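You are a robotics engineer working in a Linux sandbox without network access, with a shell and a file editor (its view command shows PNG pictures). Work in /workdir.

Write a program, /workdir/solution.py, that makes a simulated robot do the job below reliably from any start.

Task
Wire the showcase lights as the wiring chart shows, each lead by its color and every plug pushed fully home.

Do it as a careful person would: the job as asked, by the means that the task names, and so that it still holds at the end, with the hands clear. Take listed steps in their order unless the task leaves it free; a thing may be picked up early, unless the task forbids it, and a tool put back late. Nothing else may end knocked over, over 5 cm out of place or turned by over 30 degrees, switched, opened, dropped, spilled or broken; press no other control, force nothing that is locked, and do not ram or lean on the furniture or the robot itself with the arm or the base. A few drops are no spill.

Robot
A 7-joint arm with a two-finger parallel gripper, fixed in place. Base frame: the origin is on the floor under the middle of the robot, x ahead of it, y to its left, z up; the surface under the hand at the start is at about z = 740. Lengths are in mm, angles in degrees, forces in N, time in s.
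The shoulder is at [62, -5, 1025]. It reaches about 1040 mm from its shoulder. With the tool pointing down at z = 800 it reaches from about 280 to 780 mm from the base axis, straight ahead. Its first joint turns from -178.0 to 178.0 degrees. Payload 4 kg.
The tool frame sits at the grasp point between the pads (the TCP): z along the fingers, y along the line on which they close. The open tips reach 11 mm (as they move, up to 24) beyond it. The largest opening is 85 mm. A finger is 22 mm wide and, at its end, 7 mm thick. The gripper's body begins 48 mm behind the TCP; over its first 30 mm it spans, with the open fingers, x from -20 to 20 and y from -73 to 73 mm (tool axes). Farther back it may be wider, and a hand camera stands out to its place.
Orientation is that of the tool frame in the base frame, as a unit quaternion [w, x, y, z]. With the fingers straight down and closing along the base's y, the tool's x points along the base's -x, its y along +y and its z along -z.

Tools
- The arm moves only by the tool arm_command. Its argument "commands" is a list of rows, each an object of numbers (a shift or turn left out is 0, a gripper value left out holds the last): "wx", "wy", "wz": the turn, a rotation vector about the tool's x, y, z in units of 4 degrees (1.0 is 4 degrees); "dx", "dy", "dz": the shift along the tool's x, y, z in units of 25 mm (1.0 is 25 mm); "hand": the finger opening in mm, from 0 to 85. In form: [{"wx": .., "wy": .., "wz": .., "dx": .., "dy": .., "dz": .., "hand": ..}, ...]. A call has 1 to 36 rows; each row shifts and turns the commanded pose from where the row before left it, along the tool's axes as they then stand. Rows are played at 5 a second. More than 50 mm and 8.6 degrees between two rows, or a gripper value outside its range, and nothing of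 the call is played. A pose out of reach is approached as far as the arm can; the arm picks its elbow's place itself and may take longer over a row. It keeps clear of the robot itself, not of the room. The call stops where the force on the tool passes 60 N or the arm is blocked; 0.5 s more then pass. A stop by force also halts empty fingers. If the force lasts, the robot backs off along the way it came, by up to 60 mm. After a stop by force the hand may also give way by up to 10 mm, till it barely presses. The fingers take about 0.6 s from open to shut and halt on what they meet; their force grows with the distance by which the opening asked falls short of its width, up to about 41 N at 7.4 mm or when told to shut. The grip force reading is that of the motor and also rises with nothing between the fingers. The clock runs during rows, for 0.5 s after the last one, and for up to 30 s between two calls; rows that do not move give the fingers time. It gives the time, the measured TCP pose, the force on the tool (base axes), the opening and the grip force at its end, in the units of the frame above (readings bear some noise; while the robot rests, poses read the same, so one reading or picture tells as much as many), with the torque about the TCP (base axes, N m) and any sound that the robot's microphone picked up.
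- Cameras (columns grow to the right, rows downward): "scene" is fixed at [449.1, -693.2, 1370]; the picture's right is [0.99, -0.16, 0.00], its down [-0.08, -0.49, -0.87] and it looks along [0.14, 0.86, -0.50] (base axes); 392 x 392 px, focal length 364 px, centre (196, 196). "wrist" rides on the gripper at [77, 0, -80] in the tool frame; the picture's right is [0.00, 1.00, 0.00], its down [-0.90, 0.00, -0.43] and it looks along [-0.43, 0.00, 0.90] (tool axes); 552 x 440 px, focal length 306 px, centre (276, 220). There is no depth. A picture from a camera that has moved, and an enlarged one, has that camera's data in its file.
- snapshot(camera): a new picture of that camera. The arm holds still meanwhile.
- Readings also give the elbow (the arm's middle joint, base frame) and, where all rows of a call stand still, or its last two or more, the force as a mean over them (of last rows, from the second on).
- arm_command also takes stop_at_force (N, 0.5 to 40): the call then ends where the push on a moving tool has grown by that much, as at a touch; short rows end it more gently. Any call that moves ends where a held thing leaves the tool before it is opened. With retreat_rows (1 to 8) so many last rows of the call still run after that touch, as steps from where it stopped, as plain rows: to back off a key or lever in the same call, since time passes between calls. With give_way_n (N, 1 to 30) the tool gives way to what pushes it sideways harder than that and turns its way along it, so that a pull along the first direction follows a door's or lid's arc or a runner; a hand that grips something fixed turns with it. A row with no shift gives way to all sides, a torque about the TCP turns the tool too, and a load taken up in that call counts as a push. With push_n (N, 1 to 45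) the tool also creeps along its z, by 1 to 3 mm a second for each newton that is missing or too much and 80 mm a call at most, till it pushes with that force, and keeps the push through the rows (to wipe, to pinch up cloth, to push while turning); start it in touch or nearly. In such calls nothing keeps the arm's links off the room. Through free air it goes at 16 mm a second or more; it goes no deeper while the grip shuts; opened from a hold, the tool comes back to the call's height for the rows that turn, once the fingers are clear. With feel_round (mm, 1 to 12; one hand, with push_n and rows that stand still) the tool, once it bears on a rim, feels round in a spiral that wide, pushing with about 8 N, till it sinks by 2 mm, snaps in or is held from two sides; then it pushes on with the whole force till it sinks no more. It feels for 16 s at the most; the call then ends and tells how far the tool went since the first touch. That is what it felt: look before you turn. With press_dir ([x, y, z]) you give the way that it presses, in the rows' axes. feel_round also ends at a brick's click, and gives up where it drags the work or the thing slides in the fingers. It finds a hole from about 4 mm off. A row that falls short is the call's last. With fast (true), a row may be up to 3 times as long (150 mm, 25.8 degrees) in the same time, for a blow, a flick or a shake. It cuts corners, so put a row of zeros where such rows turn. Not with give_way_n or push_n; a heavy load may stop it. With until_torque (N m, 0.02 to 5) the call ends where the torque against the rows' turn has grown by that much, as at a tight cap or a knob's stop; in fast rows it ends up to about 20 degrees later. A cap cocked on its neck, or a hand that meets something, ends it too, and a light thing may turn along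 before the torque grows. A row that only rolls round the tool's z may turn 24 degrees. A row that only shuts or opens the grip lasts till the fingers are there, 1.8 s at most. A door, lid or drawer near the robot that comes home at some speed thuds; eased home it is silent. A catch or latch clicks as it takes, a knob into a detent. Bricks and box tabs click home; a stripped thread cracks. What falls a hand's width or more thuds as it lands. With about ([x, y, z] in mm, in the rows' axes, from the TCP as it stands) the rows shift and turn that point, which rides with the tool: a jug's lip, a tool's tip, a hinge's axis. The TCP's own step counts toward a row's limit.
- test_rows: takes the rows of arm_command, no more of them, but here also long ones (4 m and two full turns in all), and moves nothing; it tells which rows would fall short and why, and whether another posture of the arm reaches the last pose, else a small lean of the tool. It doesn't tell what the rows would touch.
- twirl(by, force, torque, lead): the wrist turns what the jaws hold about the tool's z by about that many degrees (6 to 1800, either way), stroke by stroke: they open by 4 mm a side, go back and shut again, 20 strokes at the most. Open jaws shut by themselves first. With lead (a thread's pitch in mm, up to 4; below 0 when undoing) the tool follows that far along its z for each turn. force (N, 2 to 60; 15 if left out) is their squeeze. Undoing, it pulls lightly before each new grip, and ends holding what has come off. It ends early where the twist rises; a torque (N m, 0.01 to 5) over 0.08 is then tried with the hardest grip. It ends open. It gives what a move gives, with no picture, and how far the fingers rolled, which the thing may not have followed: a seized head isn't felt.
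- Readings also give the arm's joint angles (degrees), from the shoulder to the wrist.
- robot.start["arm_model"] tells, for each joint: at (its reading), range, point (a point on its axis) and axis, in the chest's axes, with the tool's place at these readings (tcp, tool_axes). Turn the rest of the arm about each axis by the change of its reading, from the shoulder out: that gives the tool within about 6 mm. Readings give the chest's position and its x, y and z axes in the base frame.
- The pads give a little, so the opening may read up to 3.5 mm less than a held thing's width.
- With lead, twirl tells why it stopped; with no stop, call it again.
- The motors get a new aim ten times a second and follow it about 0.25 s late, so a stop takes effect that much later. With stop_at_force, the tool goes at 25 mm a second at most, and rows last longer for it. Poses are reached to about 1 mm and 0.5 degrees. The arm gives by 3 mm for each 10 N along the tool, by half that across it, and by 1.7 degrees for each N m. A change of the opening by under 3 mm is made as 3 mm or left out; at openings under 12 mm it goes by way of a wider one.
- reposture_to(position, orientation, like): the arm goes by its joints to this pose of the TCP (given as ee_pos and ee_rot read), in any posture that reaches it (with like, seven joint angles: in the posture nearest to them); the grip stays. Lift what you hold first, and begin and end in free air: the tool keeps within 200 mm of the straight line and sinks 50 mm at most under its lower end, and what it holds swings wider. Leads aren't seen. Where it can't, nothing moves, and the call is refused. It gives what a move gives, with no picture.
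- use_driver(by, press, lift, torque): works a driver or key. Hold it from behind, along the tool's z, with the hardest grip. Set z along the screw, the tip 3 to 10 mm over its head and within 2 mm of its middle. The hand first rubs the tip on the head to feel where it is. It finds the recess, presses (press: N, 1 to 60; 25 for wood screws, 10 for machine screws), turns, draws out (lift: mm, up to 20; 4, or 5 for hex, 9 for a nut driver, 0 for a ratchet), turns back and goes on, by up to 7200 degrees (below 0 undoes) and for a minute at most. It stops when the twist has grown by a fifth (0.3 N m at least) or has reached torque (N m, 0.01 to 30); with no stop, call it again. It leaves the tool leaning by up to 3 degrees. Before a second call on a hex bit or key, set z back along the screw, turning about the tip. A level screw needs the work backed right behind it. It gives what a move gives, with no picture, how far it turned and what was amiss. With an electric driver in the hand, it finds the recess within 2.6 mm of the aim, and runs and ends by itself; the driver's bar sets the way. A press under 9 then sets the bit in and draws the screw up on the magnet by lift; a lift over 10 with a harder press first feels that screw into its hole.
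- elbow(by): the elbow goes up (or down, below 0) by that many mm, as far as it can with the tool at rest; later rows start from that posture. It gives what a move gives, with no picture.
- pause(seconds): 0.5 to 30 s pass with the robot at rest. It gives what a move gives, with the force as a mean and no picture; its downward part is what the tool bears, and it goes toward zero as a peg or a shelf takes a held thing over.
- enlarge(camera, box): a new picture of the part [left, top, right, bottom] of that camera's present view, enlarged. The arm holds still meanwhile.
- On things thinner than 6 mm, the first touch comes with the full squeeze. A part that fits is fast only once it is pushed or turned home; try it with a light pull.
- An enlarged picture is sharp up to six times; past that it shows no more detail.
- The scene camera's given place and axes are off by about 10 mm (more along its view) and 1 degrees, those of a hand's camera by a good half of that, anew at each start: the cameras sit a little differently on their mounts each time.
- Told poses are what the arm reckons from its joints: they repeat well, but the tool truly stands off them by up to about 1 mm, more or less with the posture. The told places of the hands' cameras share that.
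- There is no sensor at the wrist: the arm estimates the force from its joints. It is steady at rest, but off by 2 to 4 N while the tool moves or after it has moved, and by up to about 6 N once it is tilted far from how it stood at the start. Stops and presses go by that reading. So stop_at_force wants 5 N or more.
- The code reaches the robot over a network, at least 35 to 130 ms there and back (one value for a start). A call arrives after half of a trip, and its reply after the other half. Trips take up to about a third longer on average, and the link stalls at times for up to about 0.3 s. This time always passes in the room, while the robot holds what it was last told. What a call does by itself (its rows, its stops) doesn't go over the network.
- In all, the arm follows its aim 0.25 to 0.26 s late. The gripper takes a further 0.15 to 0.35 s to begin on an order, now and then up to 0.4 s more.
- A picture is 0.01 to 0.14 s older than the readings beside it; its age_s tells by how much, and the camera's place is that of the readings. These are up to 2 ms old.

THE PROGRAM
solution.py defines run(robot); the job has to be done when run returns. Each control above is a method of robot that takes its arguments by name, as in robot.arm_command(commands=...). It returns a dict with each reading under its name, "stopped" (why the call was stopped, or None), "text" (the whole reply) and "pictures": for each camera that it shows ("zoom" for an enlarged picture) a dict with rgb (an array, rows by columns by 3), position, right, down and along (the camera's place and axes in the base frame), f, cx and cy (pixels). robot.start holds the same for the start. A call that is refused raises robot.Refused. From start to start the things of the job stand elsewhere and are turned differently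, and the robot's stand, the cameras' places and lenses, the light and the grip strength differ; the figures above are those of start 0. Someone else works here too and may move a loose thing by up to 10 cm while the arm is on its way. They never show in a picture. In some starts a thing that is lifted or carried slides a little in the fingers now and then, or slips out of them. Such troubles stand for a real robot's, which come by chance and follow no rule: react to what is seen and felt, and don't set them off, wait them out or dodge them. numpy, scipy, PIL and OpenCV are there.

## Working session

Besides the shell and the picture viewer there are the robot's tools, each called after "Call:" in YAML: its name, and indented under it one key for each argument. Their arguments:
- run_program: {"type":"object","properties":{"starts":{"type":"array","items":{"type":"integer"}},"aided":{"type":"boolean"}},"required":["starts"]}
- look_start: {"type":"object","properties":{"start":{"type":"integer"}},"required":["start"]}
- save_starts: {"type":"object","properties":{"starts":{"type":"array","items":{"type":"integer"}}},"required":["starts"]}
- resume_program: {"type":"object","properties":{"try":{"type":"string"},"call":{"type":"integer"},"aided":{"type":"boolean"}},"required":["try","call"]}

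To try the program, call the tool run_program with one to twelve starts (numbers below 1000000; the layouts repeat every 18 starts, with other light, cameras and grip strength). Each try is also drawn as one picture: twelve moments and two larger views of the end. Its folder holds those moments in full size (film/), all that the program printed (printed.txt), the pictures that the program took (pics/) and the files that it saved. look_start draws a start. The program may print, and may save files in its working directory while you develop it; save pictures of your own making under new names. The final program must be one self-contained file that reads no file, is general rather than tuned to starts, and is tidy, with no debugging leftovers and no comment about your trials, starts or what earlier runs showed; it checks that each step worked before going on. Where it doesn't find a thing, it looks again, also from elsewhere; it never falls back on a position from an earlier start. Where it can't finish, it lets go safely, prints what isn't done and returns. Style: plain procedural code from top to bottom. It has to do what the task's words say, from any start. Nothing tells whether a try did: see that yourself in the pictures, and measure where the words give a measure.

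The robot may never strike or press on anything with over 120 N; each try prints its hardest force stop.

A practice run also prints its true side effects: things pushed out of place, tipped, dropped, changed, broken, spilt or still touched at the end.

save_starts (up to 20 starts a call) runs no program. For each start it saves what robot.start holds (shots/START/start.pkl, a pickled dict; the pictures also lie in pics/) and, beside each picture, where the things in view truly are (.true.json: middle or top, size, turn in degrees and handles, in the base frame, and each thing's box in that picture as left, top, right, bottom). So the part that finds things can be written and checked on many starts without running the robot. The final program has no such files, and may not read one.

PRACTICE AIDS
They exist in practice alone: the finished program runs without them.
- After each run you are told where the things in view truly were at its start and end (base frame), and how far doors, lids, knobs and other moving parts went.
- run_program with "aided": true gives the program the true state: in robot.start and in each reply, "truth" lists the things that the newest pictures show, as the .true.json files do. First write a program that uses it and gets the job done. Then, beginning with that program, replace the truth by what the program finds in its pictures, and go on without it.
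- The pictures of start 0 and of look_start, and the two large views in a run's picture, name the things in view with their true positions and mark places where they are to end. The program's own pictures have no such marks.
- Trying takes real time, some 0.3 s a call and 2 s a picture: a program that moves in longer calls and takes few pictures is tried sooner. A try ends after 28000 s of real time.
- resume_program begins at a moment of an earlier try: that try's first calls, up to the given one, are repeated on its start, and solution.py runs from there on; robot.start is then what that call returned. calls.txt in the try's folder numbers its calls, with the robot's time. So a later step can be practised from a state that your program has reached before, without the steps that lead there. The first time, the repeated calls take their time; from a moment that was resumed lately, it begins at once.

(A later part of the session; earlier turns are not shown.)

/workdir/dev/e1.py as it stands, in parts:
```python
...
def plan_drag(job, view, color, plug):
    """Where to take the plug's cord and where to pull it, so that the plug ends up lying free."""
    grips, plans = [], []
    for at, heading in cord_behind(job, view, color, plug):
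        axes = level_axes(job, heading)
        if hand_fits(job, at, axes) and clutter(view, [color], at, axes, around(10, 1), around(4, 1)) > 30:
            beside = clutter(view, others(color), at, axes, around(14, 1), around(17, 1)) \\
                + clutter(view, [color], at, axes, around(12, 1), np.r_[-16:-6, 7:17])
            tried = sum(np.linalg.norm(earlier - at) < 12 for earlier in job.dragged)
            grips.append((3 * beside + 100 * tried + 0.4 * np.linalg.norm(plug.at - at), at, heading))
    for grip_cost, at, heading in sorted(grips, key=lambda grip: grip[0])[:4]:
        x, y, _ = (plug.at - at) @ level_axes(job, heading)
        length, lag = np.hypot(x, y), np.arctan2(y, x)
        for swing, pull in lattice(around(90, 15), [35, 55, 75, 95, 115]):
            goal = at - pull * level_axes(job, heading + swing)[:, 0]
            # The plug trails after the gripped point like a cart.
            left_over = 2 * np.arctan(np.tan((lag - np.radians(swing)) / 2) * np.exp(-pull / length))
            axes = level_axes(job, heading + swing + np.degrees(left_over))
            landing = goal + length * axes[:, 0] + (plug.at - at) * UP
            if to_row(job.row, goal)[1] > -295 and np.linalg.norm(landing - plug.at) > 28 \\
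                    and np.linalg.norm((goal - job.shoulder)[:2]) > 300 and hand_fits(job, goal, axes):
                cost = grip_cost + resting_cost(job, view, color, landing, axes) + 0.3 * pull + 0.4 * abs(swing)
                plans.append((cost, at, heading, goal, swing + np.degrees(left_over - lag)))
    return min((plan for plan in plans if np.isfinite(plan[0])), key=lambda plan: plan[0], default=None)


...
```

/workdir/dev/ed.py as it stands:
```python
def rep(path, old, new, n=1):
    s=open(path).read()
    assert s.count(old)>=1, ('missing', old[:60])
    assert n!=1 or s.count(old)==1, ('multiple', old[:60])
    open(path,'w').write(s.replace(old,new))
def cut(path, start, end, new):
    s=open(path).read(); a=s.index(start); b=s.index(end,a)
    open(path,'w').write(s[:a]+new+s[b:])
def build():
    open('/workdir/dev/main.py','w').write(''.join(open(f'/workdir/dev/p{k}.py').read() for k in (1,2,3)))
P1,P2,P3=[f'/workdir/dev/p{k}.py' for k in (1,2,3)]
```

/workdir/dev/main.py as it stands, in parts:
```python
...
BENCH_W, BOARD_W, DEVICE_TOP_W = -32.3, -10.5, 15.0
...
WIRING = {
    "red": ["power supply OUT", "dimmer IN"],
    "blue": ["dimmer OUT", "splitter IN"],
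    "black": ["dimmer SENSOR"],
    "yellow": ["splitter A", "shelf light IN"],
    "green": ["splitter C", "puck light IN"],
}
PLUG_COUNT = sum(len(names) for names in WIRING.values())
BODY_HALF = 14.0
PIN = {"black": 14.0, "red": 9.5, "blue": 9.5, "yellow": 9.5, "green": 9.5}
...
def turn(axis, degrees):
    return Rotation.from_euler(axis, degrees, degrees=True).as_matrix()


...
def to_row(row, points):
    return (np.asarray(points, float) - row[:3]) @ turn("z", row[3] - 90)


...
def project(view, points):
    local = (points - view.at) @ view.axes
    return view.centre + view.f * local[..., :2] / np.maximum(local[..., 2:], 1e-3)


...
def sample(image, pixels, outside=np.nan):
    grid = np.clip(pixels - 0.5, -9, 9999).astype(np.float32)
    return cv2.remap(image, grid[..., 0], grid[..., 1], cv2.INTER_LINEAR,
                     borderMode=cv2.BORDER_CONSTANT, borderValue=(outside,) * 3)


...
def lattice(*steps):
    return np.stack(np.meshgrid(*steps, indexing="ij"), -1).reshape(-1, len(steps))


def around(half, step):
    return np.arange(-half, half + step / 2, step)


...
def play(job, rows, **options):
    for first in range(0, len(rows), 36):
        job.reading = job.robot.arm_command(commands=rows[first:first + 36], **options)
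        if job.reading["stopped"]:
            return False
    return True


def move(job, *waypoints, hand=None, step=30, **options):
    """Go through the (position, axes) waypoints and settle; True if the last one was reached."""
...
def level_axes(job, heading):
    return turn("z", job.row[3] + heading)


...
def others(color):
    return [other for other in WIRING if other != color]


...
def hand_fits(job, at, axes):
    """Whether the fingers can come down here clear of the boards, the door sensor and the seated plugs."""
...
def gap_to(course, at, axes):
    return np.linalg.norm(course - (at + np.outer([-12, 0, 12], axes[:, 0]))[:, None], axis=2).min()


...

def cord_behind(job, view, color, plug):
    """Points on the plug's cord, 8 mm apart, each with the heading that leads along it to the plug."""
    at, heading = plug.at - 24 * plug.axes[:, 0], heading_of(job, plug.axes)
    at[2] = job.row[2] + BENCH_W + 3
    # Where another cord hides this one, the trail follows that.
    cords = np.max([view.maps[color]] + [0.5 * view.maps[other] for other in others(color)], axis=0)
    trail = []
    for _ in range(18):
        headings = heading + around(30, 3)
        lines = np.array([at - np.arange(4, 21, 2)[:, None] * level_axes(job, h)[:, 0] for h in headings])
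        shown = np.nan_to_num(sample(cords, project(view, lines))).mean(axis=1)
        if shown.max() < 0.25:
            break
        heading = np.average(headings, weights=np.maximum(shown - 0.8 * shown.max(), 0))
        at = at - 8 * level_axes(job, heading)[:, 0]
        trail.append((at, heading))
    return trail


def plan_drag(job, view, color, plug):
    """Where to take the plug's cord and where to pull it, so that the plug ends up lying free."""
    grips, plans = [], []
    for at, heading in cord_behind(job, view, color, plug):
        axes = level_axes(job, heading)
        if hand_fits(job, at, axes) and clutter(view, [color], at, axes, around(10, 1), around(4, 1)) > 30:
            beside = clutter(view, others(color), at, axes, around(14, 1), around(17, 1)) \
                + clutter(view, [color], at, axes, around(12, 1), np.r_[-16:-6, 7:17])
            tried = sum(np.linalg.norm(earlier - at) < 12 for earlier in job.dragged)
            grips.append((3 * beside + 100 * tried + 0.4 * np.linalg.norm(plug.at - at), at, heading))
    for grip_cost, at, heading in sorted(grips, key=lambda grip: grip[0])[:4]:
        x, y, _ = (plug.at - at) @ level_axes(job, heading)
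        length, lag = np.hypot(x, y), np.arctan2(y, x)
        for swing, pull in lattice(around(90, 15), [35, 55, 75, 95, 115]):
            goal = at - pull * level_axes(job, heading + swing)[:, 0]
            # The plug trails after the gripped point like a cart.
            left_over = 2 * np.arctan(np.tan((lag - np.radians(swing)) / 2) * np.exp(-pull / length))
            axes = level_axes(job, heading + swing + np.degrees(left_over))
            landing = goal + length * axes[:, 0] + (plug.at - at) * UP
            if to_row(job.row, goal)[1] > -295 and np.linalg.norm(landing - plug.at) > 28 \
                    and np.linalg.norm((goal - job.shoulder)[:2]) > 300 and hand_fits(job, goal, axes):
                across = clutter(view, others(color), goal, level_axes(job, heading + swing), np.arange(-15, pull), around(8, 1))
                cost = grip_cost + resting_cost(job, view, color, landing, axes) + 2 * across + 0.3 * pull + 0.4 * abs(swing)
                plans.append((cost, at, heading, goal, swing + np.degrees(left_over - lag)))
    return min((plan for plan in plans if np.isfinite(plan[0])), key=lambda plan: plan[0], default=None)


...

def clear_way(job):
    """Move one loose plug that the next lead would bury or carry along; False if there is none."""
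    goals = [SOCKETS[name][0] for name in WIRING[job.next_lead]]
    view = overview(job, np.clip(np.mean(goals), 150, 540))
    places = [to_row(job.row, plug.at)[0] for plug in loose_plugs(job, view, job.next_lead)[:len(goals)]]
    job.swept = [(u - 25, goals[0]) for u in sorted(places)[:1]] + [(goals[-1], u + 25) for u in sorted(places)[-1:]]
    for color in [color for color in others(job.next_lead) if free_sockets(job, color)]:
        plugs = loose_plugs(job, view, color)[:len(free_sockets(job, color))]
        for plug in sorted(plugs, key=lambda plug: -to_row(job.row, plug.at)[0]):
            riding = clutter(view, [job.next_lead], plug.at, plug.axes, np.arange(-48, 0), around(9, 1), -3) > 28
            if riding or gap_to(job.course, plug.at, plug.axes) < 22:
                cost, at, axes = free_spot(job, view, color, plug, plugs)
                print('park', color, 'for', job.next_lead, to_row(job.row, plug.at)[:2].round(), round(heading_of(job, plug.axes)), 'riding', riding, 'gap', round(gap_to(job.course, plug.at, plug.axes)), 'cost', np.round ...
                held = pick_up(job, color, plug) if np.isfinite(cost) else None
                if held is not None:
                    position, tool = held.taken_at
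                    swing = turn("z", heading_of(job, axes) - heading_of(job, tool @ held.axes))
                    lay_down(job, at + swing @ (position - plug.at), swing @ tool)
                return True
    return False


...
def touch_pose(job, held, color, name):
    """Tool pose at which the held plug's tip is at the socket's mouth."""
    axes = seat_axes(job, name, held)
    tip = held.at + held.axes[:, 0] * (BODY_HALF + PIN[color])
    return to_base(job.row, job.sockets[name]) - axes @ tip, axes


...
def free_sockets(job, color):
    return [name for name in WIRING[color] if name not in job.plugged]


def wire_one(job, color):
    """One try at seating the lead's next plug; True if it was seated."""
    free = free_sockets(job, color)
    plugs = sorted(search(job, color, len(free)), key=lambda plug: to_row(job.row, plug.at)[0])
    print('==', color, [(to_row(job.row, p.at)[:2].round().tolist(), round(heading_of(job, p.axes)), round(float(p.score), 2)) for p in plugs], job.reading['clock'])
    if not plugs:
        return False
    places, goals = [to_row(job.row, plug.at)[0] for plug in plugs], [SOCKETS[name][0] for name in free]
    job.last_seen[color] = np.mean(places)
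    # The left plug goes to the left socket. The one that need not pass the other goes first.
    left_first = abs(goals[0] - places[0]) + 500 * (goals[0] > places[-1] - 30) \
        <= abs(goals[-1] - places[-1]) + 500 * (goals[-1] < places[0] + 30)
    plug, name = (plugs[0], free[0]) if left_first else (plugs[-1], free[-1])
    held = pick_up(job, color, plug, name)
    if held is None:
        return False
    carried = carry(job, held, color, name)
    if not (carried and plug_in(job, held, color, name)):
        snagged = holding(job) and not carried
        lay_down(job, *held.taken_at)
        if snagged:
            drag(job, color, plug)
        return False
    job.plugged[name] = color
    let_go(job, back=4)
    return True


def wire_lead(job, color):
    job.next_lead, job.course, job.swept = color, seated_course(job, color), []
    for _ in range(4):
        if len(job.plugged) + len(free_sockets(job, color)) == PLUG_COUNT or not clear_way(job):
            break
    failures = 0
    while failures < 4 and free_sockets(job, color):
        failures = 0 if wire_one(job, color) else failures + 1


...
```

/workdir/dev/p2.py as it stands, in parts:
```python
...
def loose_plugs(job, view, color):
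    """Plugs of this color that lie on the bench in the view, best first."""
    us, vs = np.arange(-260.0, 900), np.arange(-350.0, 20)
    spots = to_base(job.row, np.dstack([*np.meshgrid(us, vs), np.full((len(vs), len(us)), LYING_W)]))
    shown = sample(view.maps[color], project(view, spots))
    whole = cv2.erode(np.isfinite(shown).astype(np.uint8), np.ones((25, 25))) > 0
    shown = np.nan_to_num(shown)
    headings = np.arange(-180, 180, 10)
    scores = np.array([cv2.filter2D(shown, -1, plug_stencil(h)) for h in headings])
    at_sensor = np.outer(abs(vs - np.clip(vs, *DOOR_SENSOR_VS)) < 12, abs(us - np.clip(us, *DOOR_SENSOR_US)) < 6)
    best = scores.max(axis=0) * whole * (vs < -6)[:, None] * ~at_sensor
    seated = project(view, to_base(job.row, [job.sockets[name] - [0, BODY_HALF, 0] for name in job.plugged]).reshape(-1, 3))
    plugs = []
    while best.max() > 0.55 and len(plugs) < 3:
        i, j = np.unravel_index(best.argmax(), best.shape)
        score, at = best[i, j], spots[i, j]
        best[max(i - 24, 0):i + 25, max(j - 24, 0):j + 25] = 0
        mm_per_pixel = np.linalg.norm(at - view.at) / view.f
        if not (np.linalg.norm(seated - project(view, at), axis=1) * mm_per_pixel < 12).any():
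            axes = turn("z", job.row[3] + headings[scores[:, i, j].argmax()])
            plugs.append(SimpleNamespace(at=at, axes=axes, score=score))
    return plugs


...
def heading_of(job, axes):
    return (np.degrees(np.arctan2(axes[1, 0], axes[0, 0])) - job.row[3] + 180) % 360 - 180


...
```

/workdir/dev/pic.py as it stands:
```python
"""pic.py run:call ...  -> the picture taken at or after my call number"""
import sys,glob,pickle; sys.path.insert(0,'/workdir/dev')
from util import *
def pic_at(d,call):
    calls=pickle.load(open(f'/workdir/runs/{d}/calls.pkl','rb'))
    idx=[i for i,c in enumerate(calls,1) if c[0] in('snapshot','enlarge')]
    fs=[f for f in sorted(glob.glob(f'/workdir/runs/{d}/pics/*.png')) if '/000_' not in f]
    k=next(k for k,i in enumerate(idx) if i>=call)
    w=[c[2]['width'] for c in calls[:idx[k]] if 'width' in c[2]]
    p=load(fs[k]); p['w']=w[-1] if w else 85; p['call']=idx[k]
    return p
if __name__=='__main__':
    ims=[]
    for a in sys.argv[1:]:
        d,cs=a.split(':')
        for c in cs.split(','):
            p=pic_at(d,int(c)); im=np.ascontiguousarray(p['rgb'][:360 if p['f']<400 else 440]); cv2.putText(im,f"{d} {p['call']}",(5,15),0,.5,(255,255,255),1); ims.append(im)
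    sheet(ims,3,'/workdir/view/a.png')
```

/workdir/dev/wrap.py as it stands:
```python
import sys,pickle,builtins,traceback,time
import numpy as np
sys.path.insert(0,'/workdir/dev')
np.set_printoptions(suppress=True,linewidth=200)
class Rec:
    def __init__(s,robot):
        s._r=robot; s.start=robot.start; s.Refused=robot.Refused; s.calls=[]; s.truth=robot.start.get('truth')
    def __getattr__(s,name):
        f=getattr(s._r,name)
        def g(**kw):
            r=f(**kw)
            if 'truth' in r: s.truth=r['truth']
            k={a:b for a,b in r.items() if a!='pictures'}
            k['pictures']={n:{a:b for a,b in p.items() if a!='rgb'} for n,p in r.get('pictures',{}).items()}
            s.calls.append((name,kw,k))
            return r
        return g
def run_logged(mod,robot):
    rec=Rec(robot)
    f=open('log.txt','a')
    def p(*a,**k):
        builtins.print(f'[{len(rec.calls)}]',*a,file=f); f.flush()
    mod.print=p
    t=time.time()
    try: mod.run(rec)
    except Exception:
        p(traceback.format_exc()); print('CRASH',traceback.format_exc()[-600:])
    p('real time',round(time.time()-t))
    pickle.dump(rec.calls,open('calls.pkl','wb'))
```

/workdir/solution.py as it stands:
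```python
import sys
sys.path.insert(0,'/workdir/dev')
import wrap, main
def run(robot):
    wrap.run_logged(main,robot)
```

View /workdir/view/a.png

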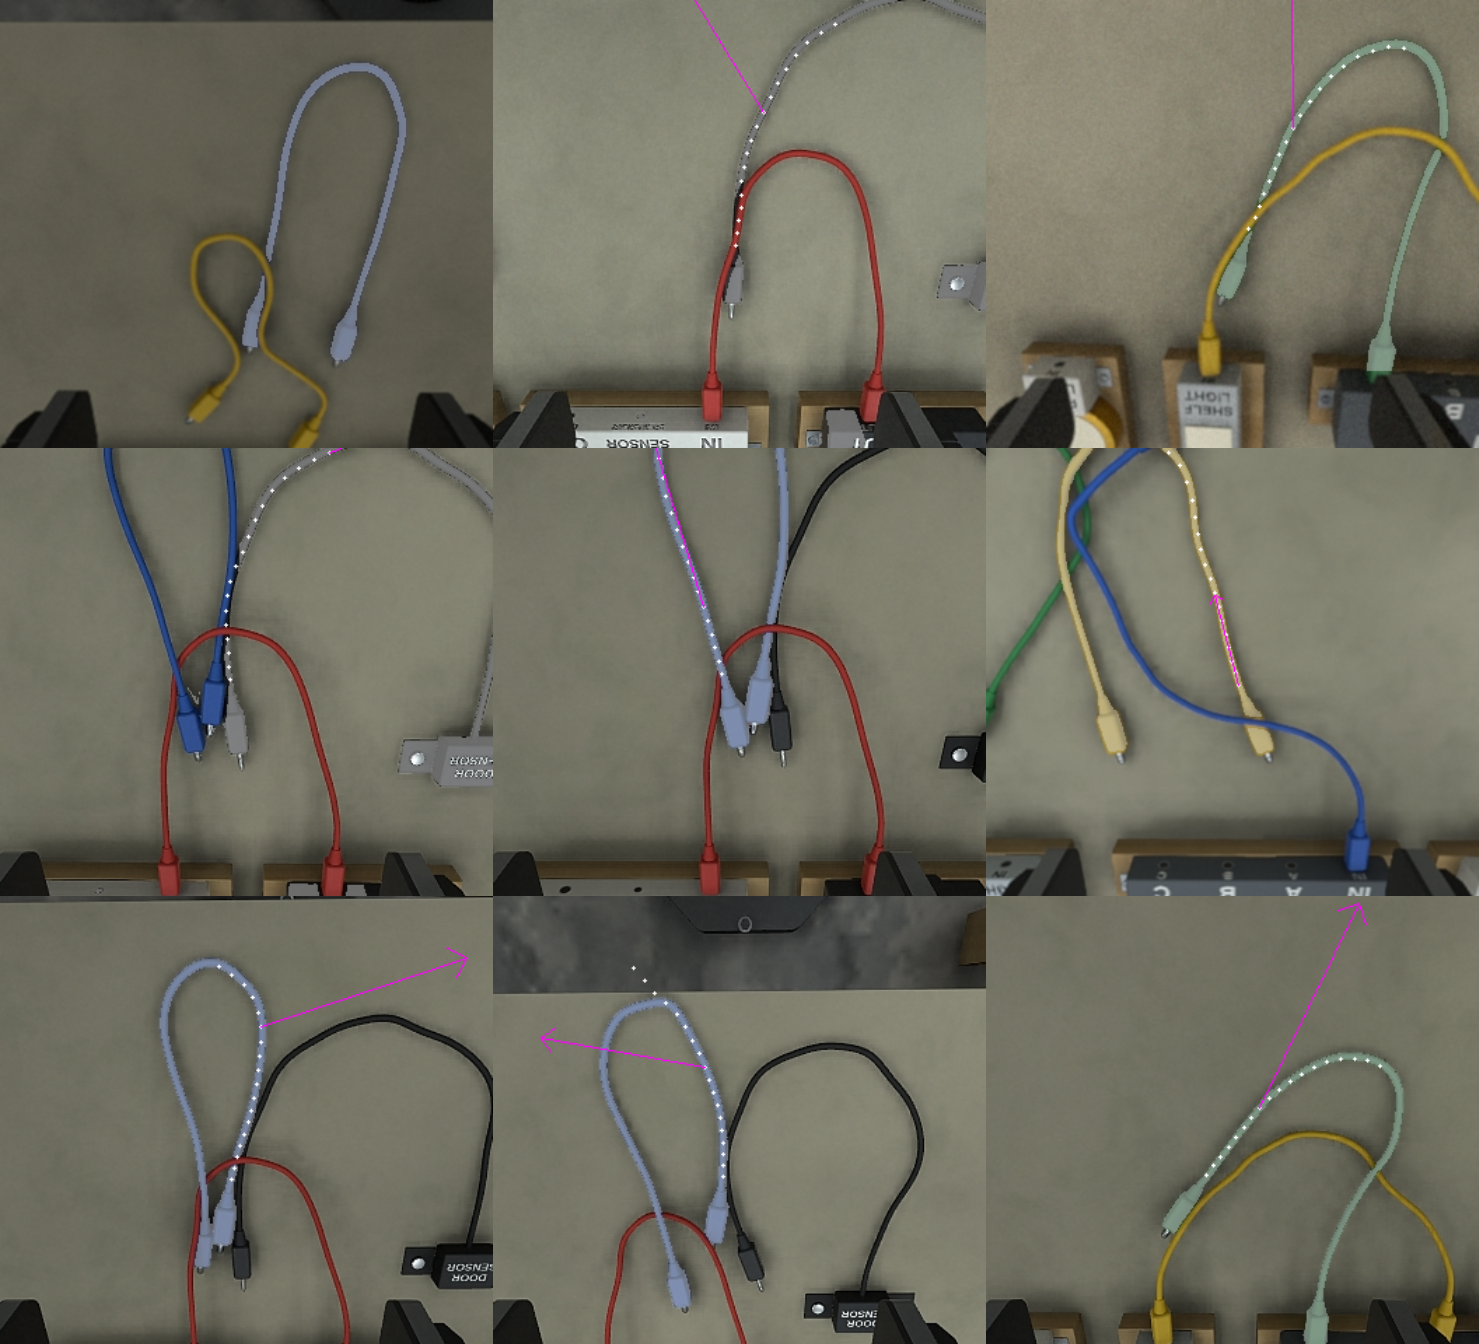

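```bash
cd /workdir && cat > dev/e5.py <<'E'
import sys; sys.path.insert(0,'dev')
from ed import *
cut(P3,"def cord_behind","def plan_drag",'''def cord_behind(job, view, color, plug):
    """Points on the plug's cord, 8 mm apart, each with the heading that leads along it to the plug."""
    at, heading = plug.at - 24 * plug.axes[:, 0], heading_of(job, plug.axes)
    at[2] = job.row[2] + BENCH_W + 3
    # Where another cord hides this one, the trail follows that.
    cords = np.max([view.maps[color]] + [0.4 * view.maps[other] for other in others(color)], axis=0)
    steps = lattice(around(33, 3), around(5, 1))
    trail = []
    for _ in range(18):
        lines = np.array([at + lattice(-np.arange(2, 25, 2), [aside], [0]) @ level_axes(job, heading + bend).T
                          for bend, aside in steps])
        shown = np.nan_to_num(sample(cords, project(view, lines))).mean(axis=1) * (1 - abs(steps) @ [0.004, 0.02])
        if shown.max() < 0.2:
            break
        bend, aside = np.average(steps, axis=0, weights=np.maximum(shown - 0.85 * shown.max(), 0))
        heading += bend
        at = at + level_axes(job, heading) @ [-8, aside, 0]
        trail.append((at, heading))
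    return trail


''')
rep(P3,'''def wire_one(job, color):''','''def wire_one(job, color, other_end):''')
rep(P3,"if left_first else (plugs[-1], free[-1])","if left_first != other_end else (plugs[-1], free[-1])")
rep(P3,"wire_one(job, color) else","wire_one(job, color, other_end=failures == 2) else")
rep(P3,'''def clear_way(job):''','''def clear_way(job, tried):''')
rep(P3,'''            if riding or gap_to(job.course, plug.at, plug.axes) < 22:
''','''            in_way = riding or gap_to(job.course, plug.at, plug.axes) < 22
            if in_way and not any(np.linalg.norm(plug.at - earlier) < 10 for earlier in tried):
                tried.append(plug.at)
''')
rep(P3,'''    for _ in range(4):
        if len(job.plugged) + len(free_sockets(job, color)) == PLUG_COUNT or not clear_way(job):
            break
''','''    tried = []
    while any(free_sockets(job, other) for other in others(color)) and len(tried) < 4:
        if not clear_way(job, tried):
            break
''')
rep(P1,"PLUG_COUNT = sum(len(names) for names in WIRING.values())\n","")
build()
E
python dev/e5.py; python dev/t18.py
```

```text
016_start202 blue [ 314. -130.  -26.] -1 (90, array([ 298., -207.,  -29.]), -8, array([ 222., -263.,  -29.]), -29) 0.43
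012_start10 black [ 96. -83. -26.] -2 (151, array([  78., -193.,  -29.]), -27, array([ 141., -289.,  -29.]), 27) 0.46
012_start14 green [542. -60. -26.] -18 (87, array([ 507., -150.,  -29.]), -30, array([ 507., -265.,  -29.]), 15) 0.51
012_start12 black [  65. -109.  -26.] 7 (163, array([  25., -253.,  -29.]), -71, array([ -84., -289.,  -29.]), -28) 0.38
012_start12 blue [  93. -112.  -26.] 13 (62, array([ 110., -181.,  -29.]), 15, array([ 136., -273.,  -29.]), 1) 0.46
012_start9 yellow [383. -90. -26.] 25 (36, array([ 395., -120.,  -29.]), 19, array([ 413., -172.,  -29.]), -2) 0.49
013_start12 blue [  86. -124.  -26.] -6 (314, array([  71., -271.,  -29.]), 48, array([ 148., -185.,  -29.]), 35) 0.31
013_start12 blue [  23. -167.  -26.] -12 (113, array([  26., -270.,  -29.]), 22, array([ 120., -283.,  -29.]), 43) 0.29
013_start12 green [541. -91. -26.] -31 (85, array([ 488., -162.,  -29.]), -42, array([ 436., -264.,  -29.]), 7) 0.45
```

View /workdir/view/a.png

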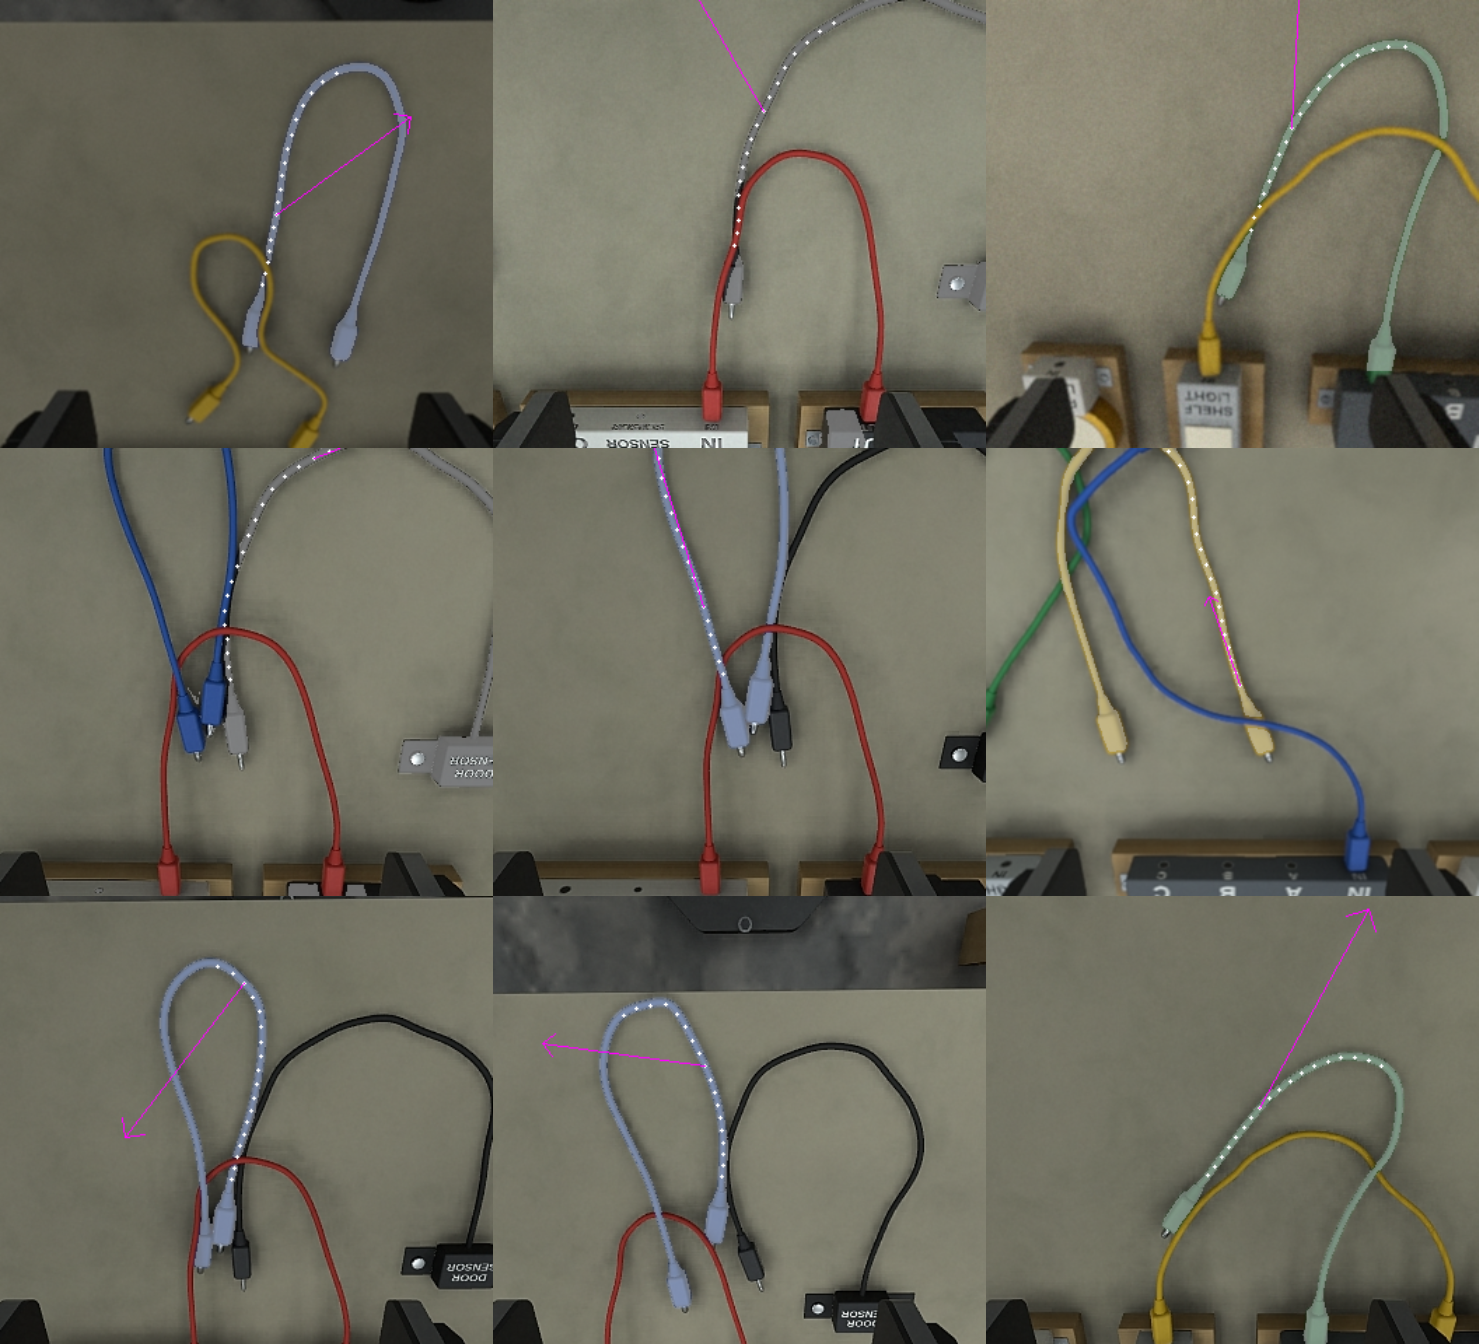

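```bash
cd /workdir && python - <<'E'
import sys; sys.path.insert(0,'dev')
from ed import *
rep(P3,'''            if to_row(job.row, goal)[1] > -295 and np.linalg.norm(landing - plug.at) > 28 \\
                    and np.linalg.norm((goal - job.shoulder)[:2]) > 300 and hand_fits(job, goal, axes):
''','''            pulls_plug = abs(np.degrees(lag) - swing) < 85 and np.linalg.norm(landing - plug.at) > 28
            on_bench = to_row(job.row, goal)[1] > -295 and np.linalg.norm((goal - job.shoulder)[:2]) > 300
            if pulls_plug and on_bench and hand_fits(job, goal, axes):
''')
rep(P2,"np.arange(-350.0, 20)","np.arange(-335.0, 20)")
build()
E
cat > dev/solution_stress.py <<'E'
import sys
sys.path.insert(0,'/workdir/dev')
import wrap, main
import numpy as np
def run(robot):
    m=main
    rng=np.random.default_rng(int(abs(robot.start['ee_pos'][0]*10+robot.start['ee_pos'][1]*777)))
    real=m.carry; left=[6]
    def carry(job,held,color,name):
        r=rng.random()
        if left[0]>0 and r<0.3:
            left[0]-=1
            touch,axes=m.touch_pose(job,held,color,name); inward=m.level_axes(job,0)[:,0]; p,a=held.taken_at
            path=[(p+48*m.UP,a),(touch-45*inward+25*m.UP,axes),(touch-12*inward+12*m.UP,axes)]
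            k=rng.integers(1,4); m.move(job,*path[:k],step=20,stop_at_force=10)
            m.play(job,[{'hand':22.},{},{},{'hand':0.},{},{}]); m.print('INJECT drop',k,job.reading['width'])
            return False
        if left[0]>0 and r<0.5:
            left[0]-=1
            dz,dp=rng.choice([-4,-2.5,2.5,4]),rng.choice([-8,0,8]); m.print('INJECT slide',dz,dp)
            held.at=held.at+[0,0,dz]; held.axes=held.axes@m.turn('y',dp)
        return real(job,held,color,name)
    m.carry=carry
    wrap.run_logged(main,robot)
E
cp dev/solution_stress.py solution.py
```

```text
(no output)
```

Call:
run_program:
  starts: [202,24,25,26,29,31,33,35]
  aided: true

```text
start 202: the program ran to its end; ended at 979 s after 557 calls; force stops 0; side effects: none; picture: runs/017_start202/film.png
truly, at the start (base frame, mm): red lead middle [427.0, 204.0, 744.0]; red plug middle [491.0, 286.0, 746.0], turned -56.0 degrees; red plug middle [527.0, 233.0, 746.0], turned -56.0 degrees; blue lead middle [454.0, 69.0, 744.0]; blue plug middle [517.0, 152.0, 746.0], turned -55.0 degrees; blue plug middle [553.0, 100.0, 747.0], turned -55.0 degrees; yellow lead middle [563.0, 87.0, 743.0]; yellow plug middle [613.0, 181.0, 746.0], turned -77.0 degrees; yellow plug middle [627.0, 119.0, 746.0], turned -77.0 degrees; green lead middle [733.0, -176.0, 744.0]; green plug middle [716.0, -74.0, 746.0], turned -8.0 degrees; green plug middle [779.0, -83.0, 746.0], turned -8.0 degrees; sensor lead middle [291.0, 290.0, 743.0]; black plug middle [424.0, 322.0, 746.0], turned -45.0 degrees
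truly, at the end (base frame, mm): red lead middle [385.0, 296.0, 757.0]; red plug middle [416.0, 401.0, 771.0], turned -45.0 degrees; red plug middle [493.0, 324.0, 770.0], turned -45.0 degrees; blue lead middle [532.0, 148.0, 757.0]; blue plug middle [564.0, 253.0, 771.0], turned -45.0 degrees; blue plug middle [638.0, 179.0, 771.0], turned -45.0 degrees; yellow lead middle [697.0, 22.0, 757.0]; yellow plug middle [669.0, 148.0, 771.0], turned -45.0 degrees; yellow plug middle [808.0, 9.0, 771.0], turned -45.0 degrees; green lead middle [749.0, -48.0, 760.0]; green plug middle [731.0, 86.0, 771.0], turned -45.0 degrees; green plug middle [882.0, -65.0, 771.0], turned -45.0 degrees; sensor lead middle [316.0, 292.0, 746.0]; black plug middle [481.0, 298.0, 748.0], turned -62.0 degrees; wiring chart middle [820.0, 398.0, 873.0], turned -39.0 degrees

start 24: the program ran to its end; ended at 676 s after 324 calls; force stops 0; side effects: none; picture: runs/017_start24/film.png
truly, at the start (base frame, mm): red lead middle [487.0, 236.0, 743.0]; red plug middle [511.0, 315.0, 746.0], turned -11.0 degrees; red plug middle [574.0, 303.0, 746.0], turned -11.0 degrees; blue lead middle [480.0, 88.0, 744.0]; blue plug middle [487.0, 192.0, 746.0], turned -22.0 degrees; blue plug middle [546.0, 168.0, 746.0], turned -22.0 degrees; yellow lead middle [603.0, 107.0, 744.0]; yellow plug middle [603.0, 211.0, 746.0], turned -17.0 degrees; yellow plug middle [664.0, 192.0, 746.0], turned -17.0 degrees; green lead middle [625.0, -106.0, 744.0]; green plug middle [650.0, -6.0, 746.0], turned -32.0 degrees; green plug middle [704.0, -40.0, 746.0], turned -32.0 degrees; sensor lead middle [283.0, 353.0, 743.0]; black plug middle [415.0, 367.0, 746.0], turned -48.0 degrees
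truly, at the end (base frame, mm): red lead middle [373.0, 391.0, 757.0]; red plug middle [415.0, 472.0, 771.0], turned -45.0 degrees; red plug middle [493.0, 394.0, 771.0], turned -45.0 degrees; blue lead middle [533.0, 218.0, 757.0]; blue plug middle [564.0, 324.0, 771.0], turned -45.0 degrees; blue plug middle [638.0, 250.0, 771.0], turned -45.0 degrees; yellow lead middle [679.0, 88.0, 756.0]; yellow plug middle [669.0, 219.0, 771.0], turned -45.0 degrees; yellow plug middle [808.0, 80.0, 771.0], turned -45.0 degrees; green lead middle [748.0, 23.0, 759.0]; green plug middle [731.0, 157.0, 771.0], turned -45.0 degrees; green plug middle [882.0, 5.0, 771.0], turned -45.0 degrees; sensor lead middle [361.0, 352.0, 749.0]; black plug middle [530.0, 361.0, 771.0], turned -45.0 degrees; wiring chart middle [702.0, 519.0, 873.0], turned -39.0 degrees

start 25: the program ran to its end; ended at 585 s after 292 calls; force stops 0; side effects: none; picture: runs/017_start25/film.png
truly, at the start (base frame, mm): red lead middle [473.0, 124.0, 744.0]; red plug middle [521.0, 217.0, 746.0], turned -45.0 degrees; red plug middle [566.0, 172.0, 746.0], turned -45.0 degrees; blue lead middle [552.0, 31.0, 744.0]; blue plug middle [609.0, 118.0, 746.0], turned -51.0 degrees; blue plug middle [650.0, 68.0, 746.0], turned -51.0 degrees; yellow lead middle [635.0, 67.0, 744.0]; yellow plug middle [728.0, 115.0, 746.0], turned -81.0 degrees; yellow plug middle [738.0, 52.0, 746.0], turned -81.0 degrees; green lead middle [653.0, -131.0, 743.0]; green plug middle [743.0, -80.0, 746.0], turned -78.0 degrees; green plug middle [756.0, -142.0, 746.0], turned -78.0 degrees; sensor lead middle [360.0, 285.0, 743.0]; black plug middle [499.0, 302.0, 746.0], turned -49.0 degrees
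truly, at the end (base frame, mm): red lead middle [459.0, 292.0, 758.0]; red plug middle [486.0, 401.0, 771.0], turned -45.0 degrees; red plug middle [564.0, 324.0, 771.0], turned -45.0 degrees; blue lead middle [603.0, 148.0, 757.0]; blue plug middle [635.0, 253.0, 771.0], turned -45.0 degrees; blue plug middle [708.0, 179.0, 771.0], turned -45.0 degrees; yellow lead middle [749.0, 18.0, 756.0]; yellow plug middle [740.0, 148.0, 771.0], turned -45.0 degrees; yellow plug middle [879.0, 9.0, 771.0], turned -45.0 degrees; green lead middle [819.0, -48.0, 761.0]; green plug middle [802.0, 86.0, 771.0], turned -45.0 degrees; green plug middle [953.0, -65.0, 771.0], turned -45.0 degrees; sensor lead middle [429.0, 283.0, 750.0]; black plug middle [601.0, 290.0, 771.0], turned -46.0 degrees

start 26: the program ran to its end; ended at 538 s after 266 calls; force stops 0; side effects: none; picture: runs/017_start26/film.png
truly, at the start (base frame, mm): red lead middle [471.0, 109.0, 744.0]; red plug middle [513.0, 205.0, 746.0], turned -42.0 degrees; red plug middle [561.0, 162.0, 746.0], turned -42.0 degrees; blue lead middle [565.0, -11.0, 744.0]; blue plug middle [597.0, 88.0, 746.0], turned -36.0 degrees; blue plug middle [649.0, 51.0, 746.0], turned -36.0 degrees; yellow lead middle [627.0, -77.0, 744.0]; yellow plug middle [696.0, 1.0, 746.0], turned -60.0 degrees; yellow plug middle [728.0, -54.0, 746.0], turned -59.0 degrees; green lead middle [594.0, -186.0, 742.0]; green plug middle [685.0, -137.0, 746.0], turned -79.0 degrees; green plug middle [697.0, -200.0, 746.0], turned -79.0 degrees; sensor lead middle [306.0, 244.0, 743.0]; black plug middle [430.0, 254.0, 746.0], turned -50.0 degrees
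truly, at the end (base frame, mm): red lead middle [425.0, 256.0, 758.0]; red plug middle [451.0, 366.0, 771.0], turned -45.0 degrees; red plug middle [529.0, 288.0, 771.0], turned -45.0 degrees; blue lead middle [568.0, 113.0, 757.0]; blue plug middle [599.0, 218.0, 771.0], turned -45.0 degrees; blue plug middle [673.0, 144.0, 771.0], turned -45.0 degrees; yellow lead middle [714.0, -18.0, 756.0]; yellow plug middle [704.0, 113.0, 771.0], turned -45.0 degrees; yellow plug middle [843.0, -26.0, 771.0], turned -45.0 degrees; green lead middle [784.0, -83.0, 760.0]; green plug middle [766.0, 51.0, 771.0], turned -45.0 degrees; green plug middle [918.0, -101.0, 771.0], turned -45.0 degrees; sensor lead middle [396.0, 247.0, 750.0]; black plug middle [566.0, 255.0, 771.0], turned -45.0 degrees

start 29: the program ran to its end; ended at 649 s after 311 calls; force stops 0; side effects: none; picture: runs/017_start29/film.png
truly, at the start (base frame, mm): red lead middle [338.0, 148.0, 744.0]; red plug middle [382.0, 243.0, 746.0], turned -43.0 degrees; red plug middle [429.0, 199.0, 746.0], turned -43.0 degrees; blue lead middle [565.0, 81.0, 743.0]; blue plug middle [561.0, 184.0, 746.0], turned -14.0 degrees; blue plug middle [623.0, 169.0, 746.0], turned -14.0 degrees; yellow lead middle [577.0, -39.0, 744.0]; yellow plug middle [606.0, 61.0, 746.0], turned -34.0 degrees; yellow plug middle [659.0, 26.0, 746.0], turned -34.0 degrees; green lead middle [678.0, -17.0, 743.0]; green plug middle [730.0, 75.0, 746.0], turned -51.0 degrees; green plug middle [770.0, 25.0, 746.0], turned -51.0 degrees; sensor lead middle [254.0, 328.0, 743.0]; black plug middle [386.0, 363.0, 746.0], turned -52.0 degrees
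truly, at the end (base frame, mm): red lead middle [354.0, 327.0, 758.0]; red plug middle [380.0, 437.0, 771.0], turned -45.0 degrees; red plug middle [458.0, 359.0, 771.0], turned -45.0 degrees; blue lead middle [495.0, 186.0, 757.0]; blue plug middle [529.0, 288.0, 771.0], turned -45.0 degrees; blue plug middle [602.0, 215.0, 771.0], turned -45.0 degrees; yellow lead middle [643.0, 53.0, 757.0]; yellow plug middle [633.0, 184.0, 771.0], turned -45.0 degrees; yellow plug middle [773.0, 44.0, 771.0], turned -45.0 degrees; green lead middle [715.0, -13.0, 756.0]; green plug middle [696.0, 121.0, 771.0], turned -45.0 degrees; green plug middle [847.0, -30.0, 771.0], turned -45.0 degrees; sensor lead middle [324.0, 318.0, 750.0]; black plug middle [495.0, 325.0, 771.0], turned -45.0 degrees; wiring chart middle [758.0, 449.0, 873.0], turned -49.0 degrees

start 31: the program ran to its end; ended at 431 s after 223 calls; force stops 0; side effects: none; picture: runs/017_start31/film.png
truly, at the start (base frame, mm): red lead middle [354.0, 254.0, 744.0]; red plug middle [438.0, 317.0, 746.0], turned -71.0 degrees; red plug middle [458.0, 256.0, 746.0], turned -71.0 degrees; blue lead middle [419.0, 143.0, 744.0]; blue plug middle [507.0, 198.0, 746.0], turned -76.0 degrees; blue plug middle [523.0, 136.0, 746.0], turned -76.0 degrees; yellow lead middle [535.0, 6.0, 744.0]; yellow plug middle [575.0, 102.0, 746.0], turned -41.0 degrees; yellow plug middle [624.0, 61.0, 746.0], turned -41.0 degrees; green lead middle [687.0, 20.0, 744.0]; green plug middle [671.0, 122.0, 746.0], turned -9.0 degrees; green plug middle [734.0, 112.0, 746.0], turned -9.0 degrees; sensor lead middle [284.0, 353.0, 743.0]; black plug middle [410.0, 372.0, 746.0], turned -37.0 degrees
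truly, at the end (base frame, mm): red lead middle [388.0, 363.0, 758.0]; red plug middle [416.0, 472.0, 771.0], turned -45.0 degrees; red plug middle [493.0, 394.0, 771.0], turned -45.0 degrees; blue lead middle [533.0, 218.0, 757.0]; blue plug middle [564.0, 324.0, 771.0], turned -45.0 degrees; blue plug middle [638.0, 250.0, 771.0], turned -45.0 degrees; yellow lead middle [680.0, 86.0, 756.0]; yellow plug middle [669.0, 219.0, 771.0], turned -44.0 degrees; yellow plug middle [808.0, 80.0, 771.0], turned -45.0 degrees; green lead middle [747.0, 29.0, 757.0]; green plug middle [731.0, 157.0, 771.0], turned -45.0 degrees; green plug middle [882.0, 5.0, 770.0], turned -45.0 degrees; sensor lead middle [359.0, 354.0, 750.0]; black plug middle [530.0, 361.0, 771.0], turned -45.0 degrees; wiring chart middle [703.0, 524.0, 873.0], turned -36.0 degrees

start 33: the program ran to its end; ended at 653 s after 358 calls; force stops 0; side effects: none; picture: runs/017_start33/film.png
truly, at the start (base frame, mm): red lead middle [378.0, -198.0, 744.0]; red plug middle [450.0, -122.0, 746.0], turned -62.0 degrees; red plug middle [481.0, -179.0, 746.0], turned -62.0 degrees; blue lead middle [332.0, -278.0, 744.0]; blue plug middle [429.0, -240.0, 747.0], turned -86.0 degrees; blue plug middle [433.0, -304.0, 746.0], turned -87.0 degrees; yellow lead middle [418.0, -556.0, 744.0]; yellow plug middle [475.0, -469.0, 746.0], turned -51.0 degrees; yellow plug middle [515.0, -519.0, 746.0], turned -51.0 degrees; green lead middle [224.0, -467.0, 740.0]; green plug middle [326.0, -446.0, 746.0], turned -96.0 degrees; green plug middle [319.0, -510.0, 746.0], turned -96.0 degrees; sensor lead middle [354.0, 1.0, 743.0]; black plug middle [464.0, -70.0, 746.0], turned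 -86.0 degrees; wiring chart middle [812.0, -307.0, 873.0], turned -96.0 degrees
truly, at the end (base frame, mm): red lead middle [436.0, -81.0, 756.0]; red plug middle [528.0, -10.0, 770.0], turned -90.0 degrees; red plug middle [528.0, -120.0, 771.0], turned -90.0 degrees; blue lead middle [431.0, -272.0, 757.0]; blue plug middle [528.0, -220.0, 771.0], turned -90.0 degrees; blue plug middle [528.0, -324.0, 771.0], turned -90.0 degrees; yellow lead middle [442.0, -467.0, 757.0]; yellow plug middle [528.0, -368.0, 771.0], turned -90.0 degrees; yellow plug middle [528.0, -565.0, 771.0], turned -90.0 degrees; green lead middle [446.0, -563.0, 760.0]; green plug middle [528.0, -456.0, 771.0], turned -90.0 degrees; green plug middle [528.0, -670.0, 771.0], turned -90.0 degrees; sensor lead middle [411.0, -64.0, 750.0]; black plug middle [530.0, -170.0, 771.0], turned -90.0 degrees; wiring chart middle [812.0, -307.0, 873.0], turned -96.0 degrees

start 35: the program ran to its end; ended at 595 s after 311 calls; force stops 0; side effects: none; picture: runs/017_start35/film.png
truly, at the start (base frame, mm): red lead middle [500.0, 145.0, 744.0]; red plug middle [527.0, 246.0, 746.0], turned -33.0 degrees; red plug middle [581.0, 211.0, 746.0], turned -33.0 degrees; blue lead middle [428.0, 57.0, 744.0]; blue plug middle [480.0, 147.0, 746.0], turned -48.0 degrees; blue plug middle [523.0, 100.0, 746.0], turned -48.0 degrees; yellow lead middle [575.0, -104.0, 744.0]; yellow plug middle [600.0, -3.0, 746.0], turned -32.0 degrees; yellow plug middle [654.0, -37.0, 746.0], turned -32.0 degrees; green lead middle [697.0, -182.0, 744.0]; green plug middle [716.0, -81.0, 746.0], turned -29.0 degrees; green plug middle [773.0, -112.0, 746.0], turned -29.0 degrees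; sensor lead middle [319.0, 229.0, 743.0]; black plug middle [450.0, 214.0, 746.0], turned -41.0 degrees
truly, at the end (base frame, mm): red lead middle [423.0, 257.0, 757.0]; red plug middle [451.0, 366.0, 771.0], turned -45.0 degrees; red plug middle [529.0, 288.0, 771.0], turned -45.0 degrees; blue lead middle [568.0, 112.0, 756.0]; blue plug middle [599.0, 218.0, 771.0], turned -45.0 degrees; blue plug middle [673.0, 144.0, 771.0], turned -45.0 degrees; yellow lead middle [714.0, -18.0, 756.0]; yellow plug middle [704.0, 113.0, 771.0], turned -45.0 degrees; yellow plug middle [843.0, -26.0, 771.0], turned -45.0 degrees; green lead middle [785.0, -83.0, 756.0]; green plug middle [766.0, 51.0, 771.0], turned -45.0 degrees; green plug middle [918.0, -101.0, 771.0], turned -45.0 degrees; sensor lead middle [394.0, 248.0, 750.0]; black plug middle [566.0, 254.0, 771.0], turned -45.0 degrees; wiring chart middle [743.0, 382.0, 873.0], turned -61.0 degrees
```

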